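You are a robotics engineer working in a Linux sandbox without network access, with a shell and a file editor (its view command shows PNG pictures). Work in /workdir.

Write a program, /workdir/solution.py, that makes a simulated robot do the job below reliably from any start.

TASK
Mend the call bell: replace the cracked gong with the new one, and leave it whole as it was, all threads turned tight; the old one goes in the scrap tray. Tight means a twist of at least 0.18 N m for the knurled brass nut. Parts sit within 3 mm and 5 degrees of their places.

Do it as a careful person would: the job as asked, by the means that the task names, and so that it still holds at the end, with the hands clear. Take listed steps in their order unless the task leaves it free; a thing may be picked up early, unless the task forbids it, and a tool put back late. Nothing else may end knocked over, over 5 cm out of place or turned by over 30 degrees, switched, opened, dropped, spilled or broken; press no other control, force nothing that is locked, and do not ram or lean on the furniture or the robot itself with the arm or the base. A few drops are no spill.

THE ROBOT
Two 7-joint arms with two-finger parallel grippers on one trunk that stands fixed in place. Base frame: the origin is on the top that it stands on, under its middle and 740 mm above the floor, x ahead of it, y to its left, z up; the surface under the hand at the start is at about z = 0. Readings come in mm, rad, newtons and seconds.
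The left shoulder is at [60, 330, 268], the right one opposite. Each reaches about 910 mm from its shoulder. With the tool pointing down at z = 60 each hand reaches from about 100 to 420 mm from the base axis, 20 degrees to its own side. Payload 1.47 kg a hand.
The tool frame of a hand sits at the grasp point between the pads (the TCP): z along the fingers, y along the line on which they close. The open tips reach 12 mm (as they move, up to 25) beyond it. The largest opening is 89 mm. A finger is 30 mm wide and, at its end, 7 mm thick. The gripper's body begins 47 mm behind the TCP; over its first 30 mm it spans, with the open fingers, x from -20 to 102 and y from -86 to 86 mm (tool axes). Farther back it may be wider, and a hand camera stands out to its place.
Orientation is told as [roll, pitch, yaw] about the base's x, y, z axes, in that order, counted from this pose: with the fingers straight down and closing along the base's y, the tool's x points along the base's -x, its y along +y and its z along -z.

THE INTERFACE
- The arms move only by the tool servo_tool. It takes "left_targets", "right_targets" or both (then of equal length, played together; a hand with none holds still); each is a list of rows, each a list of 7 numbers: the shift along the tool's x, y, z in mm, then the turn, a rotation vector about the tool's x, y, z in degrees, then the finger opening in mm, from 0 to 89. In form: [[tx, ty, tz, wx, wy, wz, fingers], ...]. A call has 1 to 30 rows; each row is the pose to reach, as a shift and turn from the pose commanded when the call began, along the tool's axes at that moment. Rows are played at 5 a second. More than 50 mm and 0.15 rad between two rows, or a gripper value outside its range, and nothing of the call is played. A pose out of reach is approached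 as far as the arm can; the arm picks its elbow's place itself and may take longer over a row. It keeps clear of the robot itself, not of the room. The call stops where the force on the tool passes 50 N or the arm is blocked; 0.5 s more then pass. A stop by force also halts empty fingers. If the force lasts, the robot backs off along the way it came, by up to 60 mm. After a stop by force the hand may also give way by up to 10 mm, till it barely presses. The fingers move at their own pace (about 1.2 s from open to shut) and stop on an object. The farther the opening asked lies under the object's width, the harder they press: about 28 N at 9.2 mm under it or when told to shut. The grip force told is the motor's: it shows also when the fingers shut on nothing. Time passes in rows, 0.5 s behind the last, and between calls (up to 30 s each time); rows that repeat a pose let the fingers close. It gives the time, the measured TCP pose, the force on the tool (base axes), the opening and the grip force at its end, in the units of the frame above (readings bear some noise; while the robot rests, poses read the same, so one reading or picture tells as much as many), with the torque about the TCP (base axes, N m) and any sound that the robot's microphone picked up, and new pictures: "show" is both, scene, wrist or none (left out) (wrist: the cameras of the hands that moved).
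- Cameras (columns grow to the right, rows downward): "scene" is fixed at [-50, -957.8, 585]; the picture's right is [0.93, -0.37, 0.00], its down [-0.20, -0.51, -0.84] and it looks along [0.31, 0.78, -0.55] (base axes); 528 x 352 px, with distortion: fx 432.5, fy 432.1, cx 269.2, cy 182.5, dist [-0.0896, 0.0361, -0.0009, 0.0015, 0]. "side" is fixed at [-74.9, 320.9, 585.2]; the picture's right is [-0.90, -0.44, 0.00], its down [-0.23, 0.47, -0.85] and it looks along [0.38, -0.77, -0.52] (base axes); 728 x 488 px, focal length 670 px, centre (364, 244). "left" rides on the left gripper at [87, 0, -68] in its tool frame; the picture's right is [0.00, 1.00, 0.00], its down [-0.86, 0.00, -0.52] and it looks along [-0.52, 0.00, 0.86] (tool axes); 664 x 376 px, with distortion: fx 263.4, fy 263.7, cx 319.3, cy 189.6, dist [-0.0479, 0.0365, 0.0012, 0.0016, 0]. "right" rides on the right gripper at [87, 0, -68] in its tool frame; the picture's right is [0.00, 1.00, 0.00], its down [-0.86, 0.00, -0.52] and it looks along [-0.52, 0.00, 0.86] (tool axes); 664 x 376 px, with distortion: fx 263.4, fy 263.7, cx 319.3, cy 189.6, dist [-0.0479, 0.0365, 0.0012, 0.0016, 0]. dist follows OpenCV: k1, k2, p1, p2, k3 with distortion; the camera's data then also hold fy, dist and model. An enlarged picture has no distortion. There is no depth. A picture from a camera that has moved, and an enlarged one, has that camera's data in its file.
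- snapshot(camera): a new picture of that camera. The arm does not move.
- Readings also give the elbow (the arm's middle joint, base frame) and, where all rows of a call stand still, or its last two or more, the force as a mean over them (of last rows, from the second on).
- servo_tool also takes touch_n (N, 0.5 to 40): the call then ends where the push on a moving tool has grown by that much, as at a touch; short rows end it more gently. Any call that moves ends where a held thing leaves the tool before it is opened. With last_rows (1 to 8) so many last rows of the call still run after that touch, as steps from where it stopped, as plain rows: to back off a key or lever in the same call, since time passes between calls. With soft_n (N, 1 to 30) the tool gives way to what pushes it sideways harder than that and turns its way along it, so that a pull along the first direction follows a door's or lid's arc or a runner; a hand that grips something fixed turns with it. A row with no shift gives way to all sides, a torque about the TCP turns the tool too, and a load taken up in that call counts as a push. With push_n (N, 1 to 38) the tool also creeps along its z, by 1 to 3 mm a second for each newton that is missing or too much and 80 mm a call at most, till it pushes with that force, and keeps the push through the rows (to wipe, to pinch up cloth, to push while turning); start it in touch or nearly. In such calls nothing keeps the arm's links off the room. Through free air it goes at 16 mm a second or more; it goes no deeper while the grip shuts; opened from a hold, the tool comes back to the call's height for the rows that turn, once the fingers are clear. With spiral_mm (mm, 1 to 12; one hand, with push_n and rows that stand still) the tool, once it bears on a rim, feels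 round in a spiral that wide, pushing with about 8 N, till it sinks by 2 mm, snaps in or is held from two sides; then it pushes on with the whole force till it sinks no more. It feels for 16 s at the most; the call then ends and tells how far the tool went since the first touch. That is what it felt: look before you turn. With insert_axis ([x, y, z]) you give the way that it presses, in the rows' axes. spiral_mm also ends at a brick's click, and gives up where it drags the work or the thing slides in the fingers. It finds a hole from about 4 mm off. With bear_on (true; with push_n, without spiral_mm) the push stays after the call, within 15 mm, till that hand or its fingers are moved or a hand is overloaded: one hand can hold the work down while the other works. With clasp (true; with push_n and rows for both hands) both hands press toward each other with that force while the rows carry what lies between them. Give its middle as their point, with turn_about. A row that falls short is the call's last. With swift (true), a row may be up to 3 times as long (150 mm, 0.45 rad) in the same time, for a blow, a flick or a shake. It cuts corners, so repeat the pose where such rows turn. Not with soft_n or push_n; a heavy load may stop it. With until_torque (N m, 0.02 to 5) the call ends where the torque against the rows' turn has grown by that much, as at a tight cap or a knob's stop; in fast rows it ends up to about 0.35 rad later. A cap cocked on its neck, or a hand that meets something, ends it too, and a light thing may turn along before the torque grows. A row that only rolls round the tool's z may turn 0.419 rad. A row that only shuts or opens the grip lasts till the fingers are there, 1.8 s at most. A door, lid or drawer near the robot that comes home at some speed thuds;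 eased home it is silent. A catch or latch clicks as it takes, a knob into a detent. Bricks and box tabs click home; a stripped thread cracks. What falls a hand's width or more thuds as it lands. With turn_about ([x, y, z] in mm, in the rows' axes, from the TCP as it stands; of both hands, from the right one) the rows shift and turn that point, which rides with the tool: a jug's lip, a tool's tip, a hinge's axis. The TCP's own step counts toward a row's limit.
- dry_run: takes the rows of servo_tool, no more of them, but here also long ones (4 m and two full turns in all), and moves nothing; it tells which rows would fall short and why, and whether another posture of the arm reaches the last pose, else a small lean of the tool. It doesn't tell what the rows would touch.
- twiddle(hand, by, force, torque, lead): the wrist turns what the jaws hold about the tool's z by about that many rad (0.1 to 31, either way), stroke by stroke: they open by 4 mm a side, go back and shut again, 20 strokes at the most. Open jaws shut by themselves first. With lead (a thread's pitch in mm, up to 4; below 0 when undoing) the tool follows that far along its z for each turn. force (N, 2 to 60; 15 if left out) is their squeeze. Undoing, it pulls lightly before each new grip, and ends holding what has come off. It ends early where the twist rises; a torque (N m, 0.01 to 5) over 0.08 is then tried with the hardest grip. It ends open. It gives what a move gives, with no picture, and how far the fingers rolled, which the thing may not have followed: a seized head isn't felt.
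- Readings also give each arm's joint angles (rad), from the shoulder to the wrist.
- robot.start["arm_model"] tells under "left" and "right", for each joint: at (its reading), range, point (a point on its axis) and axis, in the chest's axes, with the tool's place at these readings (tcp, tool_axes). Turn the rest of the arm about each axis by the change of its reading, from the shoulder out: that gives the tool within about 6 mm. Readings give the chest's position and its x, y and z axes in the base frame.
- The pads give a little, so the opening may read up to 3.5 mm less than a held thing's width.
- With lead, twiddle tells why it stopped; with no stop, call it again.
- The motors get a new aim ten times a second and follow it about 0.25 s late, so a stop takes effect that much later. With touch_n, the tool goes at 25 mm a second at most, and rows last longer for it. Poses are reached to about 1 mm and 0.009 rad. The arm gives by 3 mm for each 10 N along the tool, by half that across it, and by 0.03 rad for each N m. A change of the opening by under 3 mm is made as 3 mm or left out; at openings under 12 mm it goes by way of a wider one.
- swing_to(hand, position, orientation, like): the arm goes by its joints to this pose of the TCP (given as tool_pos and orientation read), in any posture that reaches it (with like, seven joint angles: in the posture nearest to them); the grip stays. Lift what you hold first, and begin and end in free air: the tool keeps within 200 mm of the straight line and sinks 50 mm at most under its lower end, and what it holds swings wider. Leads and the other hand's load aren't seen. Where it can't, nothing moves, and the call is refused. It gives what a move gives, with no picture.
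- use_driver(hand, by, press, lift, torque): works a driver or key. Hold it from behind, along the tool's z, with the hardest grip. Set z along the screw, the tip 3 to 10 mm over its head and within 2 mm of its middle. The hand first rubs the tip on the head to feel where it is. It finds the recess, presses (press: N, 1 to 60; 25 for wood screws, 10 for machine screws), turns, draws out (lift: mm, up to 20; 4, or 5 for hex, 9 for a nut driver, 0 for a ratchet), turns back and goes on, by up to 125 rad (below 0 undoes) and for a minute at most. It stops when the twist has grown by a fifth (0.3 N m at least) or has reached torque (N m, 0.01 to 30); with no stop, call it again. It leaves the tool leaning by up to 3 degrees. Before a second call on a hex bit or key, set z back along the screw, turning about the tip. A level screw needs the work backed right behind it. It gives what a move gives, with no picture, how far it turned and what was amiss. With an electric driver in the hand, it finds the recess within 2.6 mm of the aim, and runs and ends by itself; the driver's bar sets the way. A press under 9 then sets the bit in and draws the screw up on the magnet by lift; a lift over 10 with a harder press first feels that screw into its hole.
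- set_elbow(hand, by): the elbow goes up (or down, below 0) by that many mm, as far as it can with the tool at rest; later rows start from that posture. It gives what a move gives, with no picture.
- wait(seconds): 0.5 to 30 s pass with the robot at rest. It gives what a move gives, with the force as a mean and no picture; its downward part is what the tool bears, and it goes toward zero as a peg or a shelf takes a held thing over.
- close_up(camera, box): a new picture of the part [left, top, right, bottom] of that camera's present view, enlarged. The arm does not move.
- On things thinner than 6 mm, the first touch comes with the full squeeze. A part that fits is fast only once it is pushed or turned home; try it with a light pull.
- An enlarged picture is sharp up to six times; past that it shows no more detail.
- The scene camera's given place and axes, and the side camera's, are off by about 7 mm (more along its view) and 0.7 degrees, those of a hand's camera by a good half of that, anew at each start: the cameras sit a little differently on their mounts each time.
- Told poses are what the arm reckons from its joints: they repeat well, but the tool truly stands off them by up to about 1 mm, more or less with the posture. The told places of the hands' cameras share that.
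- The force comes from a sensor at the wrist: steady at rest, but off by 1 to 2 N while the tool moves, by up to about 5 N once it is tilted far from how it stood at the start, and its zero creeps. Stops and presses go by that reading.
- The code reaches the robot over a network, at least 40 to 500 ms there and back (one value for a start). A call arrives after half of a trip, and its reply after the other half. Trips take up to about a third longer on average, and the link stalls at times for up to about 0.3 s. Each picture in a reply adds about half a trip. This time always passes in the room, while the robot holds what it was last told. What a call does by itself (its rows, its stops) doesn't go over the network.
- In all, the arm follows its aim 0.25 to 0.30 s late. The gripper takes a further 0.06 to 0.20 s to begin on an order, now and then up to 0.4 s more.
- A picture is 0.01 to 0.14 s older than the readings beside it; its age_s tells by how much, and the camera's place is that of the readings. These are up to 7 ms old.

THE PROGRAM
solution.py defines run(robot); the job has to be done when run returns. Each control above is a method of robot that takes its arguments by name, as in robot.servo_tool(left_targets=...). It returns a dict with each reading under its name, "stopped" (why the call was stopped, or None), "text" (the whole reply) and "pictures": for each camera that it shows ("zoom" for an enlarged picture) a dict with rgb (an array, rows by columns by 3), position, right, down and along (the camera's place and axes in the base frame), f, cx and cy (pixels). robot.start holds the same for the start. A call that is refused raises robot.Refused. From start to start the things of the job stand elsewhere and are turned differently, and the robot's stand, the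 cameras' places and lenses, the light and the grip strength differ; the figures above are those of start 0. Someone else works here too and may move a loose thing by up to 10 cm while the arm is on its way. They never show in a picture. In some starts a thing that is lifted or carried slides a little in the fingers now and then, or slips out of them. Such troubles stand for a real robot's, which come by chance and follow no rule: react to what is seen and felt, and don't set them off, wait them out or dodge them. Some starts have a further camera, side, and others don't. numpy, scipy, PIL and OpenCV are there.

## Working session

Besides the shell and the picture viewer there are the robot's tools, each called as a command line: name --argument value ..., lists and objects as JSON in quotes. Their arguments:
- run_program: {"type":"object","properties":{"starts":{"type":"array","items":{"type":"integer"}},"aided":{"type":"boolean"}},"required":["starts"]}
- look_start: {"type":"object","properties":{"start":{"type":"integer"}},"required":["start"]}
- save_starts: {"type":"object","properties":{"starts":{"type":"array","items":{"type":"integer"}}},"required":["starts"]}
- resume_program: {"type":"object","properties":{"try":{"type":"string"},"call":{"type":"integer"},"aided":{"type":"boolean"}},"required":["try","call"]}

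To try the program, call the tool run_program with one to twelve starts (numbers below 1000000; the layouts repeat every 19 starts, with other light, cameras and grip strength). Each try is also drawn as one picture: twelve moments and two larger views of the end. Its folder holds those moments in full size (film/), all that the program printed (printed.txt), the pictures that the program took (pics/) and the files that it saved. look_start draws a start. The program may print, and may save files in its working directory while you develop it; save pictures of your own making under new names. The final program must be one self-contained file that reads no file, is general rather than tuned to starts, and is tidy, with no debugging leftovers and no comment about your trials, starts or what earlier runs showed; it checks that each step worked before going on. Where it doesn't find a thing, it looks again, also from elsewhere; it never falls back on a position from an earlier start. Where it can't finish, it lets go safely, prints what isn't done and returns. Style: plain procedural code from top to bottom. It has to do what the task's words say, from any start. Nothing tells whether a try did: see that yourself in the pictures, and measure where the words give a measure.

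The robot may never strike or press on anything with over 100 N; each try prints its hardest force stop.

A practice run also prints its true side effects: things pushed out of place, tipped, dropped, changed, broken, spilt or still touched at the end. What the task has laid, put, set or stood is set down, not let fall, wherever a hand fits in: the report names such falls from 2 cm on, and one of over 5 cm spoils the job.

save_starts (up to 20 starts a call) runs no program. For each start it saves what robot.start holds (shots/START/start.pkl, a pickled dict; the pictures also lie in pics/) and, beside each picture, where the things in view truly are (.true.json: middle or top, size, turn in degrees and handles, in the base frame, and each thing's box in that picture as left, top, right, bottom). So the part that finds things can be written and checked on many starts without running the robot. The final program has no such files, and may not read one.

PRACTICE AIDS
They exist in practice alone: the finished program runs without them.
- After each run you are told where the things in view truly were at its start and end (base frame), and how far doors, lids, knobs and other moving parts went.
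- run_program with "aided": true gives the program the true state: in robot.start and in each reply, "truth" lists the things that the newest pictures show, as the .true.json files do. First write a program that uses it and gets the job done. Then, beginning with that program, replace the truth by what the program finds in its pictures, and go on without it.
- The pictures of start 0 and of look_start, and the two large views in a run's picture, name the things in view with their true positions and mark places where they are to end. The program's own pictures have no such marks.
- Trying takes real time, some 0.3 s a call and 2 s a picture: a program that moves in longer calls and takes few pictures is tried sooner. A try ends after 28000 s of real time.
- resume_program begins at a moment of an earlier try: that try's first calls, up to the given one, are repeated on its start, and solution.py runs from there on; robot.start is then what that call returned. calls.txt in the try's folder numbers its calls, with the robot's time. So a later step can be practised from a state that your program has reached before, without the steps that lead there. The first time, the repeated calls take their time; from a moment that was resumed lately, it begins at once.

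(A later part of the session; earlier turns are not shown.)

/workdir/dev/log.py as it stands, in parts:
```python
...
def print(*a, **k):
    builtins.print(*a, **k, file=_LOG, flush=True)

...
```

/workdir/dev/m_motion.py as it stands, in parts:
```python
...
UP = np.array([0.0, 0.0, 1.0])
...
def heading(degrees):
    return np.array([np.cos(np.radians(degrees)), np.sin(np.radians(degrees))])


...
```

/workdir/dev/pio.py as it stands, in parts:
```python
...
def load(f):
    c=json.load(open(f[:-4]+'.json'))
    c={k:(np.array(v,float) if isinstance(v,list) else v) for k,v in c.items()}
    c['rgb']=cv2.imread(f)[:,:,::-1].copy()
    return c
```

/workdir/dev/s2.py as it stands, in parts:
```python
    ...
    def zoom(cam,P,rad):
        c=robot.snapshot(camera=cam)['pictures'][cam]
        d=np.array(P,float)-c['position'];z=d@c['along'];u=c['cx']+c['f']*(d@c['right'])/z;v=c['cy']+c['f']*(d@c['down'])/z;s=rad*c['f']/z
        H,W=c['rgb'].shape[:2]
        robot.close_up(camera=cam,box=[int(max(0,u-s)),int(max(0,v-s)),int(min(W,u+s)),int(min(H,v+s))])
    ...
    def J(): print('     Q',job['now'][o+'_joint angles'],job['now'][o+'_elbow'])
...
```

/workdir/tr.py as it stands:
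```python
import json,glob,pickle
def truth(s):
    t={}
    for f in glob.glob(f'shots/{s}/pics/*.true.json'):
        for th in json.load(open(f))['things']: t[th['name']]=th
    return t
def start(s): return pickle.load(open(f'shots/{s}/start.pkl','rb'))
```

View /workdir/pics/m.png

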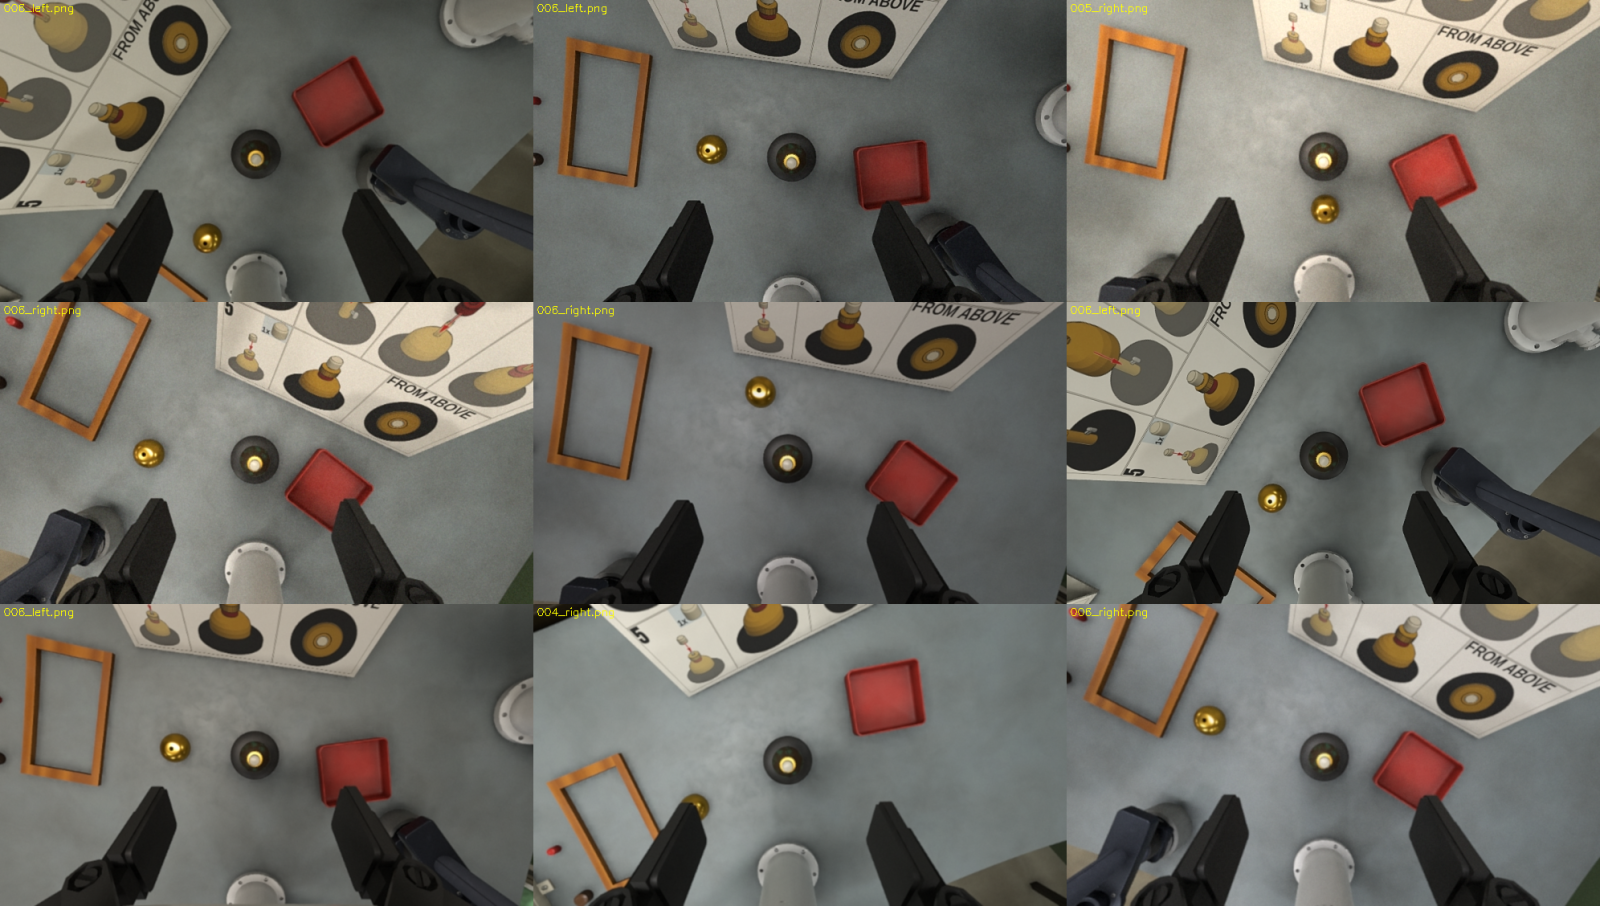

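View /workdir/pics/m2.png

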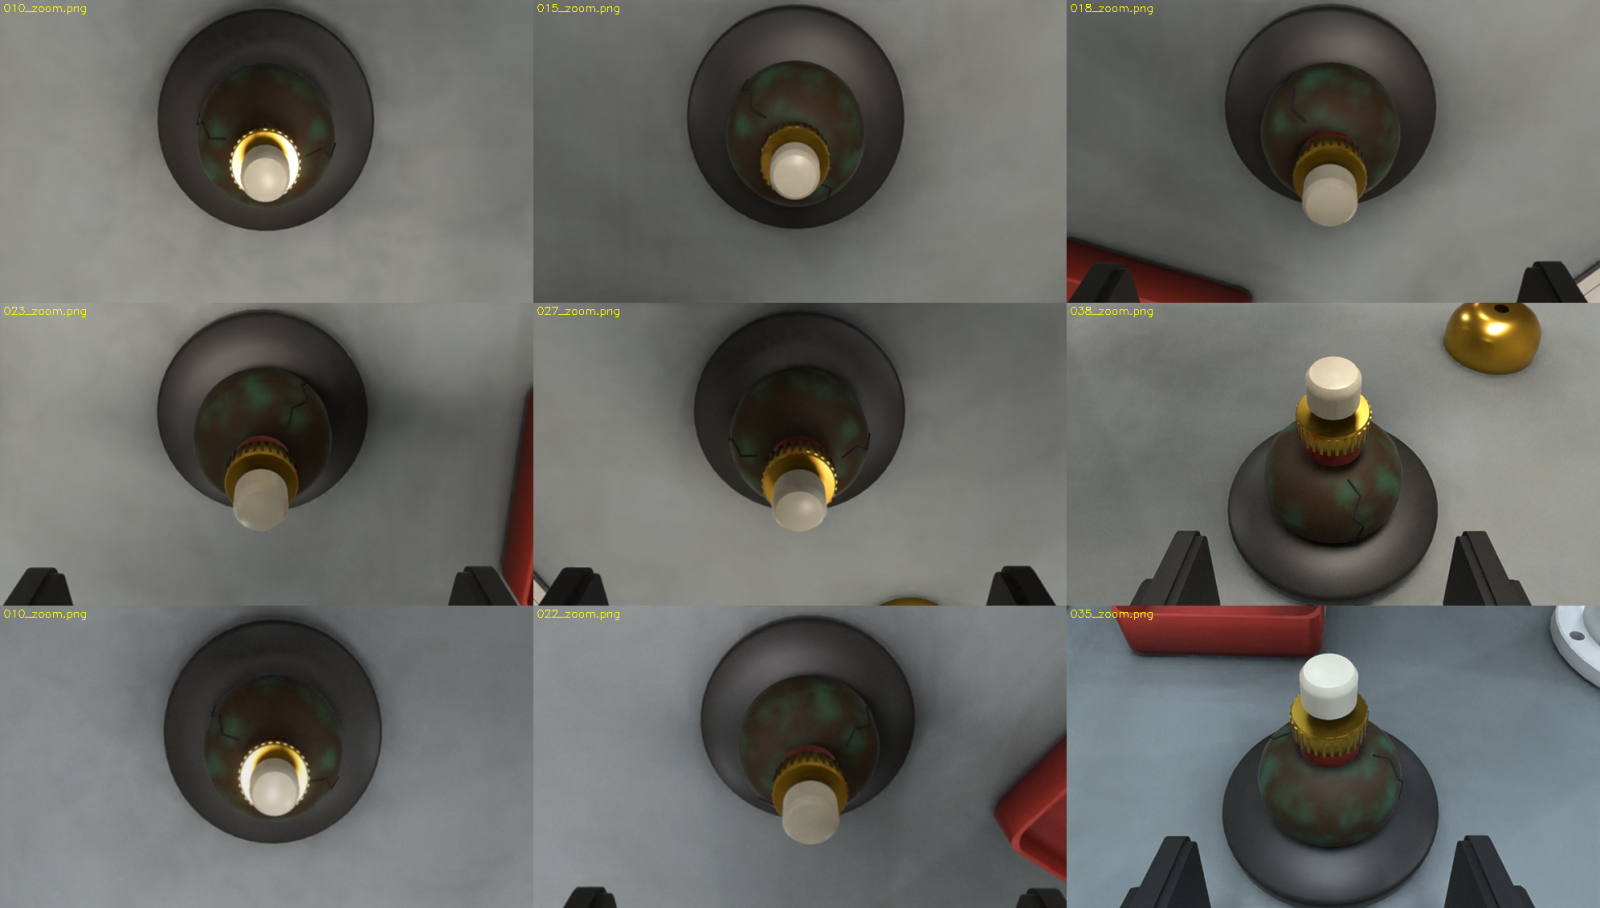

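```bash
cd /workdir && cat > dev/m_vision.py <<'E'


SHAPES = {
    "base": [(48.0, 0.0), (48.0, 7.0), (44.0, 10.0)],
    "gong": [(29.0, 0.0), (29.0, 3.0), (27.5, 9.0), (24.0, 16.0), (18.0, 22.0), (10.0, 25.5)],
    "collar": [(10.7, 0.0), (10.7, 9.0)],
    "nut": [(12.7, 0.0), (12.7, 10.0)],
    "cap": [(8.2, 0.0), (9.0, 1.0), (9.0, 11.0), (7.3, 13.0)],
}
NORMALS = heading(np.arange(0, 360, 5.0)).T


def view_of(picture, mount):
    image = picture["rgb"]
    focal, middle = picture["f"], np.array([picture["cx"], picture["cy"]])
    if picture.get("dist") is not None:
        lens = np.array([[focal, 0, middle[0]], [0, picture["fy"], middle[1]], [0, 0, 1]])
        plain = lens.copy()
        plain[1, 1] = focal
        image = cv2.undistort(image, lens, np.array(picture["dist"], float), None, plain)
    axes = np.column_stack([picture["right"], picture["down"], picture["along"]])
    view = {"tone": np.log(cv2.GaussianBlur(image.astype(np.float32), (0, 0), 1.0) + 12),
            "focal": focal, "middle": middle, "place": np.array(picture["position"]), "axes": axes}
    return remounted(view, mount)


def remounted(view, mount):
    return {**view, "place": view["place"] + view["axes"] @ mount[:3],
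            "axes": view["axes"] @ Rotation.from_rotvec(mount[3:], degrees=True).as_matrix()}


def project(view, points):
    local = (points - view["place"]) @ view["axes"]
    return view["middle"] + view["focal"] * local[..., :2] / np.maximum(local[..., 2:], 1.0)


def scale_at(view, point):
    return view["focal"] / max((point - view["place"]) @ view["axes"][:, 2], 1.0)


def on_plane(view, pixels, point, normal=UP):
    flat = (np.asarray(pixels, float) - view["middle"]) / view["focal"]
    rays = flat @ view["axes"][:, :2].T + view["axes"][:, 2]
    return view["place"] + rays * ((point - view["place"]) @ normal / (rays @ normal))[..., None]


def sample(image, pixels, outside=0.0):
    return cv2.remap(image, pixels.astype(np.float32), None, cv2.INTER_LINEAR,
                     borderValue=(outside,) * 3)


def outline(view, shape, foot, axes=np.eye(3)):
    ring = heading(np.arange(0, 360, 2.0)).T
    points = np.vstack([np.column_stack([radius * ring, np.full(len(ring), height)])
                        for radius, height in SHAPES[shape]]) @ axes.T
    return points[np.argmax(project(view, foot + points) @ NORMALS.T, axis=0)]


def contrast(view, pixels):
    half = 0.75 * NORMALS[:, None]
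    change = sample(view["tone"], pixels + half, np.nan) - sample(view["tone"], pixels - half, np.nan)
    return np.nan_to_num(np.linalg.norm(change, axis=2))


def trace(view, shape, foot, reach, normal=UP, axes=np.eye(3)):
    foot = np.array(foot, float)
    scale = scale_at(view, foot)
    steps = np.linspace(-1, 1, min(2 * int(reach * scale / 1.5) + 3, 101)) * reach * scale
    shifts = np.stack(np.meshgrid(steps, steps), axis=2).reshape(-1, 2)
    pixels = project(view, foot + outline(view, shape, foot, axes))
    votes = np.sqrt(np.minimum(contrast(view, pixels[:, None] + shifts), 0.25)).sum(axis=0)
    foot = on_plane(view, project(view, foot) + shifts[np.argmax(votes)], foot, normal)
    for window in (1.2, 0.8, 0.6):
        offsets = np.linspace(-1, 1, 41) * max(window * scale, 2.0)
        points = outline(view, shape, foot, axes)
        pixels = project(view, foot + points)
        strength = contrast(view, pixels[:, None] + offsets[:, None] * NORMALS[:, None])
        peak = strength.max(axis=1)
        crest = np.maximum(strength - 0.7 * peak[:, None], 0) + 1e-9
        gaps = crest @ offsets / crest.sum(axis=1)
        seen = (peak > 0.05) & (peak > 1.2 * strength[:, [0, -1]].max(axis=1))
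        if seen.sum() < 12:
            return {"foot": foot, "share": 0.0}
        fit = least_squares(lambda shift: (NORMALS @ shift - gaps)[seen], [0, 0], loss="cauchy",
                            f_scale=max(0.15 * scale, 0.4))
        foot = on_plane(view, project(view, foot) + fit.x, foot, normal)
    seen &= np.abs(NORMALS @ fit.x - gaps) < max(0.5 * scale, 1.0)
    return {"foot": foot, "share": seen.mean(), "points": points[seen], "normals": NORMALS[seen],
            "edges": (pixels + gaps[:, None] * NORMALS)[seen]}
E
cat > dev/v.py <<'E'
import sys; sys.path.insert(0,'.')
from dev.pio import *
from tr import truth,start
exec(open('dev/m_motion.py').read()); exec(open('dev/m_vision.py').read())
np.set_printoptions(precision=2,suppress=True,linewidth=200)
def img(v,g=0.7): return np.ascontiguousarray((255*(np.clip(np.exp(v['tone'])-12,0,255)/255)**g).astype(np.uint8)[:,:,::-1])
def dots(im,U,col):
    for u in U: cv2.circle(im,(int(round(u[0])),int(round(u[1]))),1,col,-1)
def grid(ims,n,out='pics/m.png',W=1600):
    h=max(i.shape[0] for i in ims);w=max(i.shape[1] for i in ims);R=(len(ims)+n-1)//n
    M=np.zeros((R*h,n*w,3),np.uint8)
    for k,i in enumerate(ims): M[k//n*h:k//n*h+i.shape[0],k%n*w:k%n*w+i.shape[1]]=i
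    if M.shape[1]>W: M=cv2.resize(M,None,fx=W/M.shape[1],fy=W/M.shape[1],interpolation=cv2.INTER_AREA)
    cv2.imwrite(out,M)
def snum(d): return int(d.rstrip('/').split('start')[-1])
E
cat > dev/t3.py <<'E'
exec(open('dev/v.py').read())
ims=[]
for d in sorted(glob.glob('runs/02[23]_start*')):
    B=np.array(truth(snum(d)%19)['cracked gong']['centre'][:2])
    if snum(d)%19==10: B=np.array([311.13,141.42])
    V=[view_of(load(f),np.zeros(6)) for f in sorted(glob.glob(d+'/pics/*zoom.png'))[:5]]
    x=np.r_[np.zeros(6),B]
    for it,reach in enumerate((12,1,1)):
        obs=[]
        for v in V:
            w=remounted(v,x[:6])
            t=trace(w,'base',[*x[6:8],0],reach);obs.append((v,0,t))
            if it: obs.append((v,71,trace(w,'cap',[*x[6:8],71],2)))
        def res(x):
            r=[((project(remounted(v,x[:6]),t['points']+[*x[6:8],z])-t['edges'])*t['normals']).sum(1)/scale_at(v,np.array([*B,z]))/0.3 for v,z,t in obs if t['share']>.3]
            return np.concatenate(r+[x[:6]/[3,3,3,.4,.4,.4]])
        f=least_squares(res,x,loss='soft_l1');x=f.x
        if it!=1: print(d[-11:],it,'mount',x[:6],'err',x[6:8]-B,'rms %.3f'%(0.3*f.fun[:-6].std()),np.array([t['share'] for _,_,t in obs]))
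    print('      ',np.array([t['foot'][:2]-x[6:8] for _,_,t in obs]).ravel())
    for k in (0,3):
        im=img(V[k]);w=remounted(V[k],x[:6])
        for s,z in (('base',0),('gong',21),('collar',47),('nut',56),('cap',71)):
            F=np.array([*x[6:8],z]);dots(im,project(w,F+outline(w,s,F))[::2],(0,255,255))
        ims.append(im[:330,170:500])
grid(ims[:12],4)
E
time python3 dev/t3.py
```

```text
/022_start1 0 mount [ 0.67 -1.   -6.2   0.17  0.07  0.13] err [ 0.54 -0.85] rms 0.614 [0.43 0.35 0.31 0.25 0.35]
/022_start1 2 mount [ 1.05 -0.33 -9.03  0.13  0.08 -0.06] err [ 0.32 -0.07] rms 0.402 [0.71 0.92 0.71 0.94 0.79 1.   0.78 0.96 0.72 0.89]
       [-0.08 -0.15 -0.08 -0.34  0.05  0.18  0.11  0.53  0.15 -1.18  0.07  0.11 -1.2   0.52 -0.08 -0.01  1.    0.61 -0.09 -0.13]
022_start10 0 mount [-0.78 -4.93 -0.41 -0.15 -0.28  0.09] err [ 0.08 -0.12] rms 0.314 [0.72 0.6  0.47 0.53 0.58]
022_start10 2 mount [-1.34 -1.37  1.41  0.45 -0.03 -0.33] err [ 0.27 -0.14] rms 0.441 [0.86 0.9  0.96 0.97 0.78 1.   0.68 1.   0.76 0.94]
       [-0.3  -0.08 -0.4  -0.24 -0.09 -0.11  0.29  0.37 -0.26 -1.05  0.14  0.29 -1.19  0.87  0.21 -0.08  1.18  0.5  -0.01 -0.07]
022_start11 0 mount [ 1.7  -6.92 -2.29 -0.96  0.07  0.33] err [-0.04  2.15] rms 0.454 [0.54 0.49 0.43 0.47 0.22]
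022_start11 2 mount [ 2.86 -1.   -1.19 -0.01 -0.14  0.28] err [-0.1   1.79] rms 0.875 [0.56 0.61 0.72 0.44 0.32 0.56 0.36 0.57 0.36 0.62]
       [ 0.58 -0.04 -0.03 -0.58 -0.45  0.86 -1.27  1.56  1.28 -0.66 -1.31  0.21 -0.9  -1.7   1.76 -0.23  1.74  0.03 -0.11 -2.55]
022_start18 0 mount [-1.74 -1.22 -0.25  0.35  0.19  0.24] err [0.17 0.88] rms 0.186 [0.86 0.81 0.4  0.44 0.51]
022_start18 2 mount [-0.97  1.59  1.79  0.86  0.18 -0.22] err [0.24 0.64] rms 0.426 [0.76 0.67 0.78 0.68 0.79 1.   0.82 1.   0.76 0.88]
       [-0.05  0.12 -0.1  -0.03 -0.35  0.5  -0.44  0.81  0.73 -0.93 -0.03 -0.05 -0.87 -0.13  0.46 -0.19  0.51  1.15  0.12 -0.25]
/022_start8 0 mount [ 0.34 -3.77  1.14 -1.22  0.08  0.04] err [-0.58  0.53] rms 0.113 [0.58 0.68 0.   0.24 0.26]
/022_start8 2 mount [-0.16  5.05  8.21  0.34 -0.05  0.72] err [-0.37  0.59] rms 0.579 [0.56 0.62 0.5  0.58 0.36 0.58 0.29 0.53 0.32 0.47]
       [-0.58 -0.58 -2.03 -1.05  0.65  0.21  0.92  2.07 -0.21  0.92  1.51  3.26 -0.51 -0.87  1.96 -2.41 -0.24 -0.18 -3.81 -0.36]
/022_start9 0 mount [ 1.57 -1.33 -2.58  0.46  0.11 -0.33] err [-0.54 -0.6 ] rms 0.139 [0.71 0.62 0.75 0.76 0.62]
/022_start9 2 mount [ 1.43  1.25 -2.72  0.87  0.14 -0.36] err [-0.46 -0.56] rms 0.417 [0.85 0.62 0.79 0.88 0.86 1.   0.78 1.   0.74 1.  ]
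       [-0.11 -0.1   0.01 -0.22 -0.09 -0.16 -0.22  0.41  0.92 -0.79 -0.01  0.15 -1.21 -0.4   0.39  0.2   0.05  1.33  0.09 -0.04]
023_start14 0 mount [ 0.21 -0.72  0.12 -0.45 -0.28 -0.09] err [ 1.08 -0.12] rms 0.266 [0.44 0.44 0.29 0.31 0.35]
023_start14 2 mount [ 1.66  2.83 -2.53  0.05 -1.17  1.97] err [1.03 0.12] rms 0.429 [0.67 0.99 0.71 0.97 0.76 1.   0.74 1.   0.62 0.93]
       [ 0.03 -0.1  -0.1  -0.12  0.21 -0.34  0.18  0.01 -0.1  -0.9   0.2   0.42 -1.19  1.42 -0.31  0.45  1.04  0.05 -0.12 -0.03]
023_start16 0 mount [-1.3  -0.59  1.29 -0.65 -0.61  1.13] err [0.57 1.  ] rms 0.249 [0.78 0.86 0.85 0.81 0.89]
023_start16 2 mount [ 1.97  2.38  1.37 -0.17 -1.79  3.05] err [0.51 0.9 ] rms 0.527 [0.88 0.62 0.99 0.56 0.76 0.92 0.69 1.   0.76 0.82]
       [ 0.25  0.09  0.13 -0.35  0.05  0.49 -0.58  1.03  0.81 -0.63 -0.67  0.12 -1.41 -0.69 -0.16 -0.33  0.3   1.27 -0.04 -0.26]
023_start20 0 mount [ 2.42 -2.92 -0.33 -0.18  0.09  0.42] err [ 0.96 -0.55] rms 0.172 [0.96 1.   0.49 0.43 0.42]
023_start20 2 mount [-0.93 -0.19  1.06  0.31  1.12 -1.11] err [ 0.67 -0.56] rms 0.457 [0.76 0.74 0.75 0.62 0.83 1.   0.74 1.   0.76 0.88]
       [ 0.06 -0.36 -0.04 -0.41  0.39  0.34  0.3   0.91 -0.1  -0.99 -0.33  0.41 -1.01  0.42  0.06 -0.12  1.09  0.7  -0.4   0.09]
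023_start29 0 mount [ 1.31  3.31 -0.2  -0.46  0.12  0.04] err [-0.36  0.76] rms 0.144 [0.35 0.36 0.29 0.   0.  ]
023_start29 2 mount [ 1.44  5.82 -2.45 -0.16  0.06  0.16] err [-0.07  0.44] rms 0.431 [0.79 0.61 0.89 0.69 0.82 0.96 0.81 1.   0.86 0.9 ]
       [ 0.04 -0.01 -0.01 -0.08  0.03  0.12  0.3   0.62 -0.28 -1.38 -0.05 -0.12 -0.84  0.74  0.28 -0.18  1.09  0.49 -0.15 -0.08]
real	0m4.478s
user	0m3.927s
sys	0m0.341s
```

View /workdir/pics/m.png

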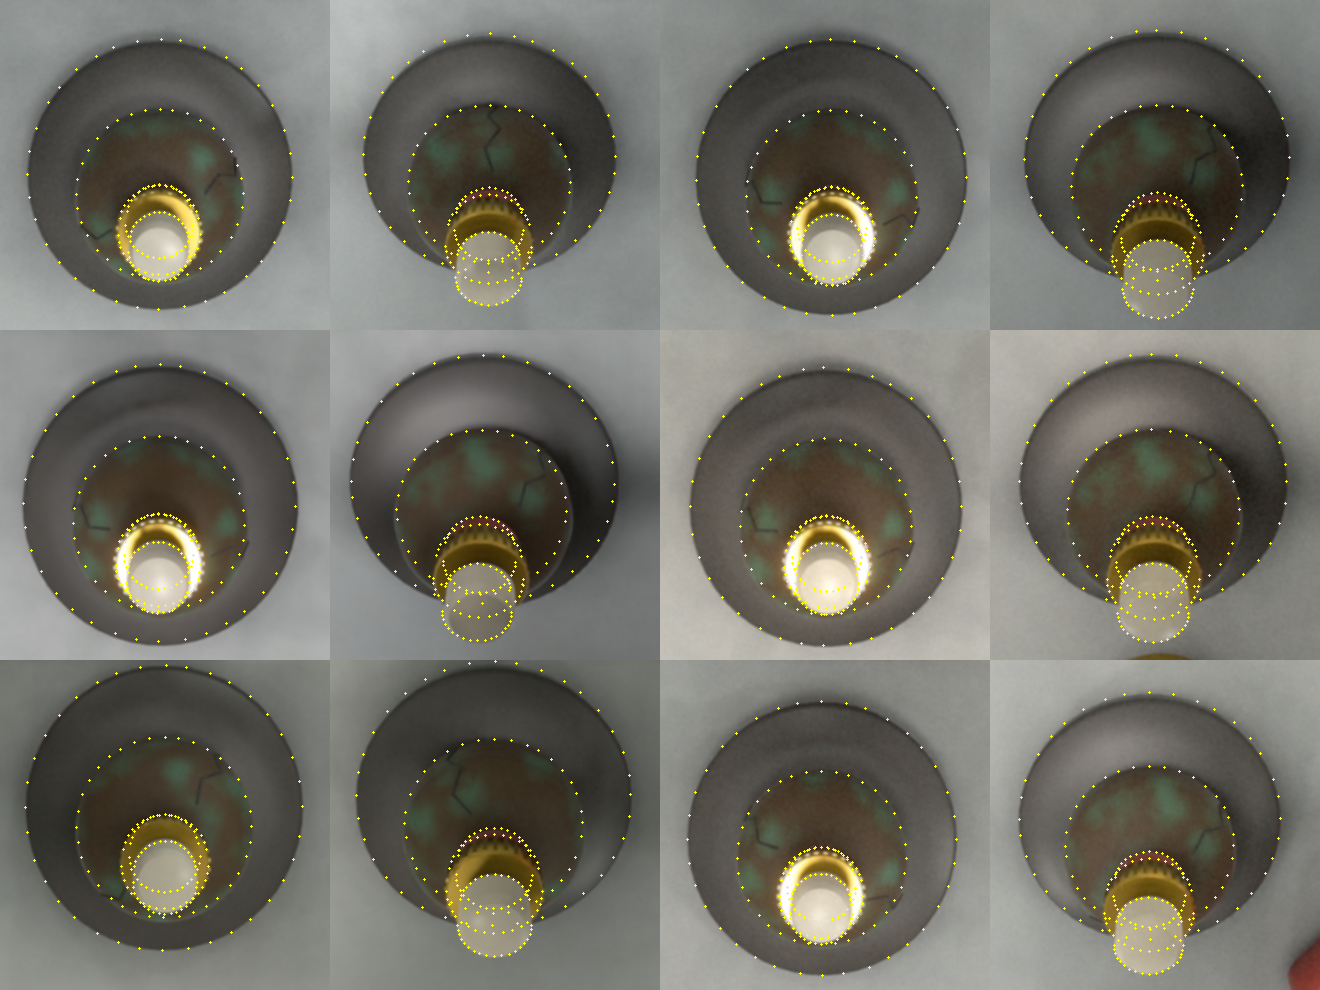

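```bash
cd /workdir && cat > dev/t4.py <<'E'
exec(open('dev/v.py').read())
from scipy.sparse import lil_matrix
RING=heading(np.arange(0,360,3.0)).T
def support(v,prof,foot):
    P=np.vstack([np.c_[r*RING,np.full(len(RING),z)] for r,z in prof])+foot
    return (project(v,P)@NORMALS.T).max(0)
def edges(view,shape,foot,window):
    scale=scale_at(view,foot)
    offsets = np.linspace(-1, 1, 61) * max(window * scale, 2.0)
    pixels = project(view, foot + outline(view, shape, foot))
    strength = contrast(view, pixels[:, None] + offsets[:, None] * NORMALS[:, None])
    peak = strength.max(axis=1)
    crest = np.maximum(strength - 0.7 * peak[:, None], 0) + 1e-9
    gaps = crest @ offsets / crest.sum(axis=1)
    seen = (peak > 0.05) & (peak > 1.2 * strength[:, [0, -1]].max(axis=1))
    return (pixels*NORMALS).sum(1)+gaps,seen,scale
D=[]
for d in sorted(glob.glob('runs/02[23]_start*')):
    B=np.array(truth(snum(d)%19)['cracked gong']['centre'][:2])
    if snum(d)%19==10: B=np.array([311.13,141.42])
    V=[view_of(load(f),np.zeros(6)) for f in sorted(glob.glob(d+'/pics/*zoom.png'))[:5]]
    D.append([d,B,V,np.r_[np.zeros(6),B]])
def shapes(s):
    SHAPES['base']=[(s[0],s[1]),(s[0],s[2])]
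    SHAPES['cap']=[(s[3],s[4]),(s[3],s[5]),(s[6],s[7])]
s=np.array([47.8,3,7,9,0,11,7.3,13.]);s0=s.copy();shapes(s)
for e in D:
    d,B,V,x=e
    U=[project(v,trace(v,'base',[*B,0],14)['foot']) for v in V]
    e[3]=least_squares(lambda x:np.concatenate([(project(remounted(v,x[:6]),np.array([*x[6:],0]))-u)/scale_at(v,np.array([*B,0]))/0.5 for v,u in zip(V,U)]+[x[:6]/[3,3,3,.3,.3,.3]]),x).x
for it,win in enumerate((3,2,2,1.5,1,0.7)):
    O=[]
    for d,B,V,x in D:
        O.append([(v,sh,z,*edges(remounted(v,x[:6]),sh,np.array([*x[6:],z]),win)) for v in V for sh,z in (('base',0),('cap',71))[:1 if it<2 else 2]])
    def one(o,x): return np.concatenate([(support(remounted(v,x[:6]),SHAPES[sh],np.array([*x[6:],z]))-h)[ok]/sc/0.2 for v,sh,z,h,ok,sc in o]+[4*x[:6]/[3,3,3,.3,.3,.3]])
    def res(p):
        shapes(p[:8]);return np.concatenate([one(o,p[8+8*i:16+8*i]) for i,o in enumerate(O)]+[(p[:8]-s0)/1])
    n=[len(one(o,e[3])) for o,e in zip(O,D)];J=lil_matrix((sum(n)+8,8+8*len(D)));J[:,:8]=1
    for i in range(len(D)): J[sum(n[:i]):sum(n[:i+1]),8+8*i:16+8*i]=1
    f=least_squares(res,np.concatenate([s]+[e[3] for e in D]),jac_sparsity=J,loss='soft_l1',x_scale='jac',max_nfev=25);s=f.x[:8];shapes(s)
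    for i,e in enumerate(D): e[3]=f.x[8+8*i:16+8*i]
    print(it,s,0.2*np.median(abs(f.fun)))
for (d,B,V,x),o in zip(D,O):
    print(d[-11:],x[:6],x[6:]-B,'%.3f'%(0.2*np.median(abs(one(o,x)))))
    print('     ',np.array([trace(remounted(v,x[:6]),sh,[*x[6:],z],1)['foot'][:2]-x[6:] for v,sh,z,*_ in o]).ravel())
E
time python3 dev/t4.py
```

```text
0 [47.72  4.57  8.44  9.    0.   11.    7.3  13.  ] 0.12133915139331237
1 [47.67  4.52  8.51  9.    0.   11.    7.3  13.  ] 0.11246667391009198
2 [47.76  4.86  9.16  9.19 -0.11 10.07  7.62 12.45] 0.12285275318431846
3 [47.75  4.83  9.19  9.19 -0.05 10.12  7.73 12.34] 0.11946155289565197
4 [47.79  5.56  9.16  9.17 -0.1  10.24  7.79 12.3 ] 0.10955543456001832
5 [47.81  5.92  9.11  9.17 -0.15 10.24  7.61 12.49] 0.09985293800373705
/022_start1 [  1.23  -1.72 -10.17  -0.2    0.02   0.01] [ 0.37 -0.05] 0.067
      [-0.01  0.02  0.06 -0.09  0.02  0.02  0.    0.04  0.02  0.01  0.02  0.03 -0.23  0.02 -0.19  0.02  0.04 -0.05 -0.04 -0.15]
022_start10 [-0.88 -2.9   0.31  0.07 -0.19 -0.05] [ 0.27 -0.14] 0.084
      [-0.18 -0.02 -0.05  0.01 -0.1  -0.12  0.05 -0.19 -0.09  0.22  0.1   0.14 -0.06  0.1   0.03  0.01  0.01  0.01  0.11 -0.01]
022_start11 [ 2.53  0.43  3.16  0.51 -0.05  0.01] [-0.26  1.38] 0.150
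      [-0.03  0.01  0.19  0.2  -0.41  1.12 -0.97  1.46 -0.3   0.12  0.28 -1.06  0.54 -0.09 -0.2  -0.48  0.02 -0.09  0.46  0.08]
022_start18 [-0.54  0.28  1.02  0.51  0.04  0.03] [0.29 0.68] 0.119
      [-0.05  0.41 -0.09  0.24 -0.21  0.19 -0.06  0.09 -0.03 -0.13  0.09 -0.2   0.06 -0.01  0.22 -0.31  0.08  0.05  0.07 -0.1 ]
/022_start8 [-1.13  3.74  7.28 -0.    0.3   0.11] [-0.37  0.58] 0.094
      [-0.15  0.06 -0.05 -0.05 -0.14 -0.1   0.01 -0.02  0.13  0.05  0.33  0.18 -0.21  0.12 -0.    0.14  0.03 -0.09  0.12 -0.15]
/022_start9 [ 1.95 -0.05 -3.54  0.54 -0.03 -0.1 ] [-0.43 -0.57] 0.092
      [-0.16 -0.07 -0.09 -0.04 -0.09 -0.12  0.09 -0.04 -0.05 -0.06  0.12  0.05 -0.04  0.11  0.16  0.11 -0.08  0.08  0.06  0.09]
023_start14 [-1.7   1.87 -4.08 -0.22 -0.01  0.06] [1.17 0.08] 0.092
      [-0.07 -0.09 -0.05 -0.06  0.04 -0.15 -0.06 -0.08  0.12  0.15  0.01  0.21 -0.67  0.72 -0.64  0.73  0.09  0.01  0.04  0.07]
023_start16 [-2.95  1.54  1.02 -0.43 -0.01  0.05] [0.46 0.94] 0.136
      [ 0.42  0.3   0.02  0.02  0.06  0.32  0.02  0.19 -0.03 -0.03 -0.17 -0.11 -0.37 -0.4  -0.3  -0.57  0.09  0.09 -0.09 -0.14]
023_start20 [ 1.5  -1.52  0.29 -0.04  0.31  0.17] [ 0.71 -0.55] 0.128
      [ 0.24 -0.17  0.21 -0.16  0.29  0.05  0.16  0.05 -0.2   0.08 -0.29  0.14 -0.04 -0.1  -0.21 -0.07  0.04  0.03 -0.18  0.14]
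023_start29 [ 1.23  4.75 -2.98 -0.44  0.14  0.02] [-0.06  0.43] 0.093
      [ 0.11  0.04  0.18 -0.1   0.    0.13  0.05  0.01 -0.13 -0.16 -0.08 -0.3   0.05  0.01  0.06 -0.13 -0.09  0.05 -0.1   0.03]
real	0m11.282s
user	0m11.094s
sys	0m0.400s
```

```bash
cd /workdir && cat > dev/t5.py <<'E'
exec(open('dev/v.py').read())
for d in sorted(glob.glob('runs/02[23]_start*')):
    fs=[f for f in sorted(glob.glob(d+'/pics/*.png')) if '000_' not in f]
    out=[]
    for a,b in zip(fs,fs[1:]):
        if 'zoom' in b:
            A,Bq=load(a),load(b);out.append('%.2f/%.2f(%.2f)'%(np.linalg.norm(A['position']-Bq['position']),np.linalg.norm(A['position']+250*A['along']-Bq['position']-250*Bq['along']),Bq['age_s']))
    print(d[-11:],*out)
E
python3 dev/t5.py; sed -n 1,22p runs/022_start11/log.txt | cut -c1-140; sed -n 1,22p runs/022_start11/calls.txt | tr '\n' ';'
```

```text
/022_start1 0.14/0.11(0.02) 0.14/0.11(0.04) 0.10/0.10(0.03) 0.10/0.10(0.04) 0.00/0.03(0.04)
022_start10 0.10/0.08(0.07) 0.00/0.05(0.07) 0.00/0.02(0.08) 0.10/0.07(0.07) 0.10/0.11(0.08)
022_start11 0.10/0.08(0.02) 0.00/0.04(0.02) 0.10/0.10(0.05) 0.10/0.10(0.03) 0.00/0.05(0.03) 0.14/0.14(0.05)
022_start18 0.00/0.02(0.11) 0.00/0.03(0.11) 0.14/0.14(0.12) 0.10/0.13(0.13) 0.14/0.13(0.12) 0.22/0.29(0.13)
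/022_start8 0.10/0.10(0.05) 0.00/0.06(0.04) 0.00/0.04(0.05) 0.00/0.03(0.04) 0.00/0.08(0.04) 0.00/0.03(0.05)
/022_start9 0.00/0.06(0.03) 0.10/0.07(0.01) 0.10/0.13(0.02) 0.00/0.02(0.04) 0.00/0.05(0.04) 0.14/0.16(0.01)
023_start14 0.00/0.06(0.03) 0.00/0.02(0.03) 0.17/0.19(0.05) 0.00/0.03(0.03) 0.00/0.05(0.02) 0.10/0.13(0.05)
023_start16 0.00/0.03(0.01) 0.10/0.07(0.02) 0.00/0.04(0.04) 0.00/0.02(0.02) 0.00/0.06(0.04) 0.00/0.03(0.03)
023_start20 0.00/0.00(0.13) 0.00/0.00(0.13) 0.00/0.00(0.13) 0.00/0.05(0.12) 0.00/0.04(0.13) 0.00/0.02(0.13)
023_start29 0.10/0.10(0.06) 0.10/0.08(0.04) 0.00/0.00(0.03) 0.00/0.03(0.02) 0.00/0.06(0.04) 0.14/0.18(0.04)
   #1 servo l t6 [247.1, 188.6, 340.3, -36.9, 0.2] F [0.0, -0.2, 0.1] Tz -0.01 w 65.9 q [2.4, 0.1, 1.6, -0.2] | 
   #2 servo r t12 [319.5, -280.1, 320.0, 11.1, 25.1] F [0.4, -0.2, -0.5] Tz 0.02 w 88.8 q [2.7, 0.1, 1.2, -0.1] | 
   #3 servo r t13 [321.0, -280.0, 319.7, 10.9, 24.9] F [0.5, -0.3, -0.7] Tz 0.02 w 88.8 q [2.7, 0.1, 1.1, -0.1] | 
   #4 snapshot {'camera': 'right'}
   #5 servo r t18 [319.7, -280.7, 280.0, -99.3, 0.5] F [0.0, -0.1, 0.0] Tz 0.01 w 88.8 q [2.5, 0.4, 1.5, 1.5] | 
   #6 snapshot {'camera': 'right'}
   #7 close_up {'camera': 'right', 'box': [267, 65, 370, 167]}
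   #8 servo r t25 [320.2, -279.8, 280.8, 107.2, 0.2] F [-0.2, -0.5, 0.0] Tz 0.01 w 88.8 q [2.5, -0.1, 1.4, -1.5] | 
   #9 servo r t26 [319.7, -279.7, 279.5, 120.8, -0.1] F [0.4, -0.2, -0.1] Tz 0.0 w 88.8 q [2.5, -0.2, 1.4, -1.7] | 
   #10 snapshot {'camera': 'right'}
   #11 close_up {'camera': 'right', 'box': [268, 63, 371, 166]}
   #12 servo r t29 [319.2, -280.2, 140.2, 130.9, -0.1] F [0.4, 0.0, 0.0] Tz 0.0 w 88.8 q [2.9, -0.2, 0.9, -1.9] | 
   #13 snapshot {'camera': 'right'}
   #14 close_up {'camera': 'right', 'box': [236, 82, 402, 248]}
   #15 servo r t34 [320.7, -280.3, 139.9, 10.8, 0.0] F [0.2, 0.0, 0.0] Tz -0.01 w 88.8 q [2.9, 0.1, 0.9, -0.1] | 
   #16 snapshot {'camera': 'right'}
   #17 close_up {'camera': 'right', 'box': [237, 84, 402, 250]}
   #18 servo r t39 [320.1, -279.5, 139.8, -109.1, 0.3] F [0.4, -0.3, 0.0] Tz 0.0 w 88.8 q [2.8, 0.4, 1.0, 1.8] | 
   #19 snapshot {'camera': 'right'}
   #20 close_up {'camera': 'right', 'box': [236, 82, 402, 248]}
   #21 servo r t41 [319.6, -280.2, 199.7, -109.1, -0.2] F [0.0, -0.2, 0.0] Tz 0.0 w 88.8 q [2.7, 0.4, 1.2, 1.8] | 
   #22 snapshot {'camera': 'scene'}
1 5.5 s servo_tool;2 12.2 s servo_tool;3 13.0 s servo_tool;4 13.2 s snapshot;5 17.8 s servo_tool;6 17.9 s snapshot;7 18.1 s close_up;8 24.9 s servo_tool;9 26.4 s servo_tool;10 26.6 s snapshot;11 26.8 s close_up;12 28.8 s servo_tool;13 28.9 s snapshot;14 29.2 s close_up;15 34.0 s servo_tool;16 34.1 s snapshot;17 34.4 s close_up;18 39.1 s servo_tool;19 39.3 s snapshot;20 39.5 s close_up;21 40.6 s servo_tool;22 40.8 s snapshot;
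```

```bash
cd /workdir
python3 - <<'E'
s=open('dev/m_vision.py').read()
s=s.replace('[(48.0, 0.0), (48.0, 7.0), (44.0, 10.0)]','[(47.8, 6.0), (47.8, 9.0)]').replace('[(8.2, 0.0), (9.0, 1.0), (9.0, 11.0), (7.3, 13.0)]','[(9.15, 0.0), (9.15, 10.3), (7.6, 12.5)]')
s=s.replace('''    for window in (1.2, 0.8, 0.6):
        offsets = np.linspace(-1, 1, 41) * max(window * scale, 2.0)
''','''    radius, swell = SHAPES[shape][0][0], 0.0
    terms = np.column_stack([NORMALS, np.ones(len(NORMALS))])
    for window in (0.8 + slack * radius, 0.8, 0.6):
        offsets = swell + np.linspace(-1, 1, 41) * max(window * scale, 2.5)
''').replace('''        fit = least_squares(lambda shift: (NORMALS @ shift - gaps)[seen], [0, 0], loss="cauchy",
                            f_scale=max(0.15 * scale, 0.4))
        foot = on_plane(view, project(view, foot) + fit.x, foot, normal)
    seen &= np.abs(NORMALS @ fit.x - gaps) < max(0.5 * scale, 1.0)
''','''        fit = least_squares(lambda x: np.append((terms @ x - gaps)[seen], x[2]), np.zeros(3),
                            loss="soft_l1", f_scale=max(0.1 * scale, 0.3))
        foot = on_plane(view, project(view, foot) + fit.x[:2], foot, normal)
        swell = fit.x[2]
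    seen &= np.abs(terms @ fit.x - gaps) < max(0.5 * scale, 1.0)
''').replace('normal=UP, axes=np.eye(3)):\n    foot','normal=UP, axes=np.eye(3), slack=0.03):\n    foot').replace('"share": seen.mean(), ','"share": seen.mean(), "swell": swell / scale,\n            ').replace('"share": 0.0}','"share": 0.0, "swell": 0.0}')
s+='''

def colours(view):
    tone = view["tone"]
    smooth = cv2.GaussianBlur(tone, (0, 0), 1.2)
    slope = np.sqrt(sum(np.sum(part ** 2, axis=2) for part in np.gradient(smooth, axis=(0, 1))))
    regions, _ = ndimage.label(ndimage.binary_erosion(slope < 0.04))
    lit = tone[..., 1] > np.percentile(tone[..., 1], 35)
    warmth = tone[..., 0] - tone[..., 2]
    tint = tone - np.median(tone[lit & (warmth <= np.percentile(warmth[lit], 70))], axis=0)
    red, green, blue = np.moveaxis(tint, 2, 0)
    table = np.zeros(red.shape, bool)
    for label in np.flatnonzero(np.bincount(regions.ravel())[1:] > 0.005 * red.size) + 1:
        region = regions == label
        if abs(np.median((red - blue)[region])) < 0.08 and np.median(green[region]) > -0.5:
            table |= region
    table = ndimage.binary_dilation(table, iterations=3)
    around = cv2.morphologyEx(green, cv2.MORPH_CLOSE, np.ones((151, 151), np.uint8))
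    crimson = (red - green > 0.35) & (red - green > 2 * (green - blue))
    brass = (green - blue > 0.35) & (red - green > 0.05) & (red - green < 0.7 * (green - blue))
    return {"table": table, "red": crimson, "brass": brass,
            "dark": (green < around - 0.3) & ~crimson & ~brass & ~table,
            "cream": (red - blue > 0.08) & (green - blue < 0.35) & (green > -0.4) & ~crimson & ~table}


def ground(centre, span, cell, height):
    steps = np.arange(-span, span + cell / 2, cell)
    x, y = np.meshgrid(centre[0] + steps, centre[1] + steps)
    return np.stack([x, y, np.full(x.shape, height)], axis=2)


def spot(view, shape, colour, centre, span, height=0.0):
    masks = colours(view)
    radius = SHAPES[shape][0][0]
    cell = radius / 8
    points = ground(centre, span, cell, height + 7.0)
    pixels = project(view, points)
    distance = np.linalg.norm(ground([0, 0], 16, 1.0, 0.0), axis=2) / 8

    def cover(mask, inner, outer):
        kernel = ((distance >= inner) & (distance <= outer)).astype(np.float32)
        return cv2.filter2D(sample(mask.astype(np.float32), pixels), -1, kernel / kernel.sum())

    edge = 1.1 + 5 / radius
    score = ((cover(masks[colour], 0, 0.9) - cover(masks[colour], edge, edge + 0.3))
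             * np.sqrt(np.maximum(cover(masks["table"], edge, edge + 0.3), 0)))
    peaks = (score == ndimage.maximum_filter(score, 17)) & (score > 0.2)
    return sorted(zip(score[peaks], points[peaks][:, :2]), key=lambda peak: -peak[0])
'''
open('dev/m_vision.py','w').write(s)
E
cat > dev/t6.py <<'E'
exec(open('dev/v.py').read())
def show(L,T): return ' '.join('%.2f(%d)'%(s,np.linalg.norm(p-T)) for s,p in L[:2]).ljust(22)
def paint(v):
    m=colours(v);im=img(v,1)//2
    for k,c in (('table',(0,90,0)),('red',(0,0,255)),('brass',(0,220,255)),('dark',(200,0,0)),('cream',(220,220,220))): im[m[k]]=c
    return im
ims=[]
for s in range(20):
    st=start(s);t=truth(s);B=np.array(t['cracked gong']['centre'][:2]);G=np.array(t['gong']['centre'][:2])
    o=''
    for cam in ('scene','side'):
        v=view_of(st['pictures'][cam],np.zeros(6))
        o+=' | '+show(spot(v,'base','dark',[300,0],750),B)+show(spot(v,'gong','brass',[300,0],750),G)
        if s in (0,8,10,17) and cam=='scene': ims.append(paint(v))
    print(s,o)
for d in sorted(glob.glob('runs/02[23]_start*')):
    t=truth(snum(d)%19);B=np.array(t['cracked gong']['centre'][:2]);G=np.array(t['gong']['centre'][:2])
    fs=[f for f in sorted(glob.glob(d+'/pics/*t.png')) if '000_' not in f][:4];o=''
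    for f in fs[:2]:
        v=view_of(load(f),np.zeros(6))
        o+=' | '+show(spot(v,'base','dark',B,400),B)+show(spot(v,'gong','brass',B,400),G)
    ims.append(paint(view_of(load(fs[0]),np.zeros(6))))
    print(snum(d),o)
for f in ('098_right','125_right'): ims.append(paint(view_of(load(f'runs/010_start1/pics/{f}.png'),np.zeros(6))))
grid(ims,4)
E
time python3 dev/t6.py
```

```text
0  | 0.78(4) 0.64(443)     0.73(5) 0.26(747)      | 0.87(14) 0.41(308)    0.93(11) 0.21(196)    
1  | 0.81(9) 0.62(253)     0.64(11) 0.42(346)     | 0.81(9) 0.53(733)     0.91(7) 0.54(806)     
2  | 0.86(20) 0.57(360)    0.97(15)               | 0.84(7) 0.84(10)      0.98(13) 0.32(407)    
3  | 0.89(5) 0.80(657)     0.86(9)                | 0.90(8) 0.60(452)     0.82(7) 0.24(336)     
4  | 0.92(16) 0.63(419)    0.93(16) 0.20(519)     | 0.91(3) 0.60(574)     0.95(5)               
5  | 0.89(6) 0.69(535)     0.94(4) 0.31(372)      | 0.81(10) 0.58(351)    0.92(4) 0.38(293)     
6  | 0.88(13) 0.73(401)    0.93(6)                | 0.91(11) 0.55(692)    0.97(8)               
7  | 0.86(13) 0.47(362)    0.95(14)               | 0.74(9) 0.58(464)     0.62(13) 0.32(272)    
8  | 0.49(2) 0.43(273)     0.42(323) 0.36(13)     | 0.66(21) 0.49(65)     0.66(16) 0.43(339)    
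9  | 0.69(3) 0.54(190)     0.88(8) 0.39(849)      | 0.77(6) 0.70(697)     0.68(17) 0.45(654)    
10  | 0.72(11) 0.63(422)    0.87(6)                | 0.88(12) 0.47(435)    0.83(12) 0.22(143)    
11  | 0.75(4) 0.51(440)     0.60(9)                | 0.85(12) 0.53(729)    0.82(11) 0.35(689)    
12  | 0.84(12) 0.52(453)    0.81(7)                | 0.89(6) 0.59(539)     0.95(10)              
13  | 0.86(684) 0.85(18)    0.73(28) 0.52(465)     | 0.86(8) 0.45(552)     0.64(17)              
14  | 0.75(23) 0.51(396)    0.67(34) 0.32(357)     | 0.92(6) 0.58(652)     0.88(3) 0.27(296)     
15  | 0.76(19) 0.59(532)    0.97(27) 0.64(467)     | 0.83(8) 0.49(580)     0.90(9) 0.26(255)     
16  | 0.79(2) 0.55(537)     0.99(4)                | 0.92(12) 0.72(337)    0.93(15) 0.26(449)    
17  | 0.82(13) 0.54(547)    0.98(15)               | 0.90(12) 0.77(187)    0.91(7)               
18  | 0.87(2) 0.50(322)     0.95(1)                | 0.88(7) 0.49(355)     0.92(8)               
19  | 0.70(13) 0.49(498)    0.81(22) 0.36(829)     | 0.83(4) 0.78(822)     0.78(4) 0.24(92)      
1  | 0.80(5) 0.80(0)       0.27(10) 0.21(202)     | 0.84(5) 0.84(8)       0.94(5) 0.22(109)     
10  | 0.82(5) 0.82(0)       0.93(3)                | 0.85(0) 0.85(6)       0.95(5)               
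11  | 0.80(8) 0.80(6)       0.89(7) 0.25(385)      | 0.82(0) 0.82(6)       0.95(5)               
18  | 0.82(5) 0.52(249)     0.95(2) 0.28(462)      | 0.84(0) 0.84(6)       0.96(3) 0.28(424)     
8  | 0.78(5) 0.78(8)       0.95(2) 0.22(182)      | 0.83(7) 0.41(332)     0.97(5)               
9  | 0.83(5) 0.49(240)     0.95(4)                | 0.83(0) 0.83(6)       0.91(3)               
14  | 0.80(5) 0.80(8)       0.91(6) 0.20(123)      | 0.84(5) 0.46(324)     0.98(3)               
16  | 0.82(6) 0.51(230)     0.96(5)                | 0.84(7) 0.84(5)       0.89(6)               
20  | 0.79(6) 0.54(240)     0.51(5)                | 0.81(5) 0.81(8)       0.93(5)               
29  | 0.80(8) 0.80(6)       0.89(8) 0.23(286)      | 0.84(7) 0.84(5)       0.96(11)              
real	0m10.055s
user	0m9.136s
sys	0m0.948s
```

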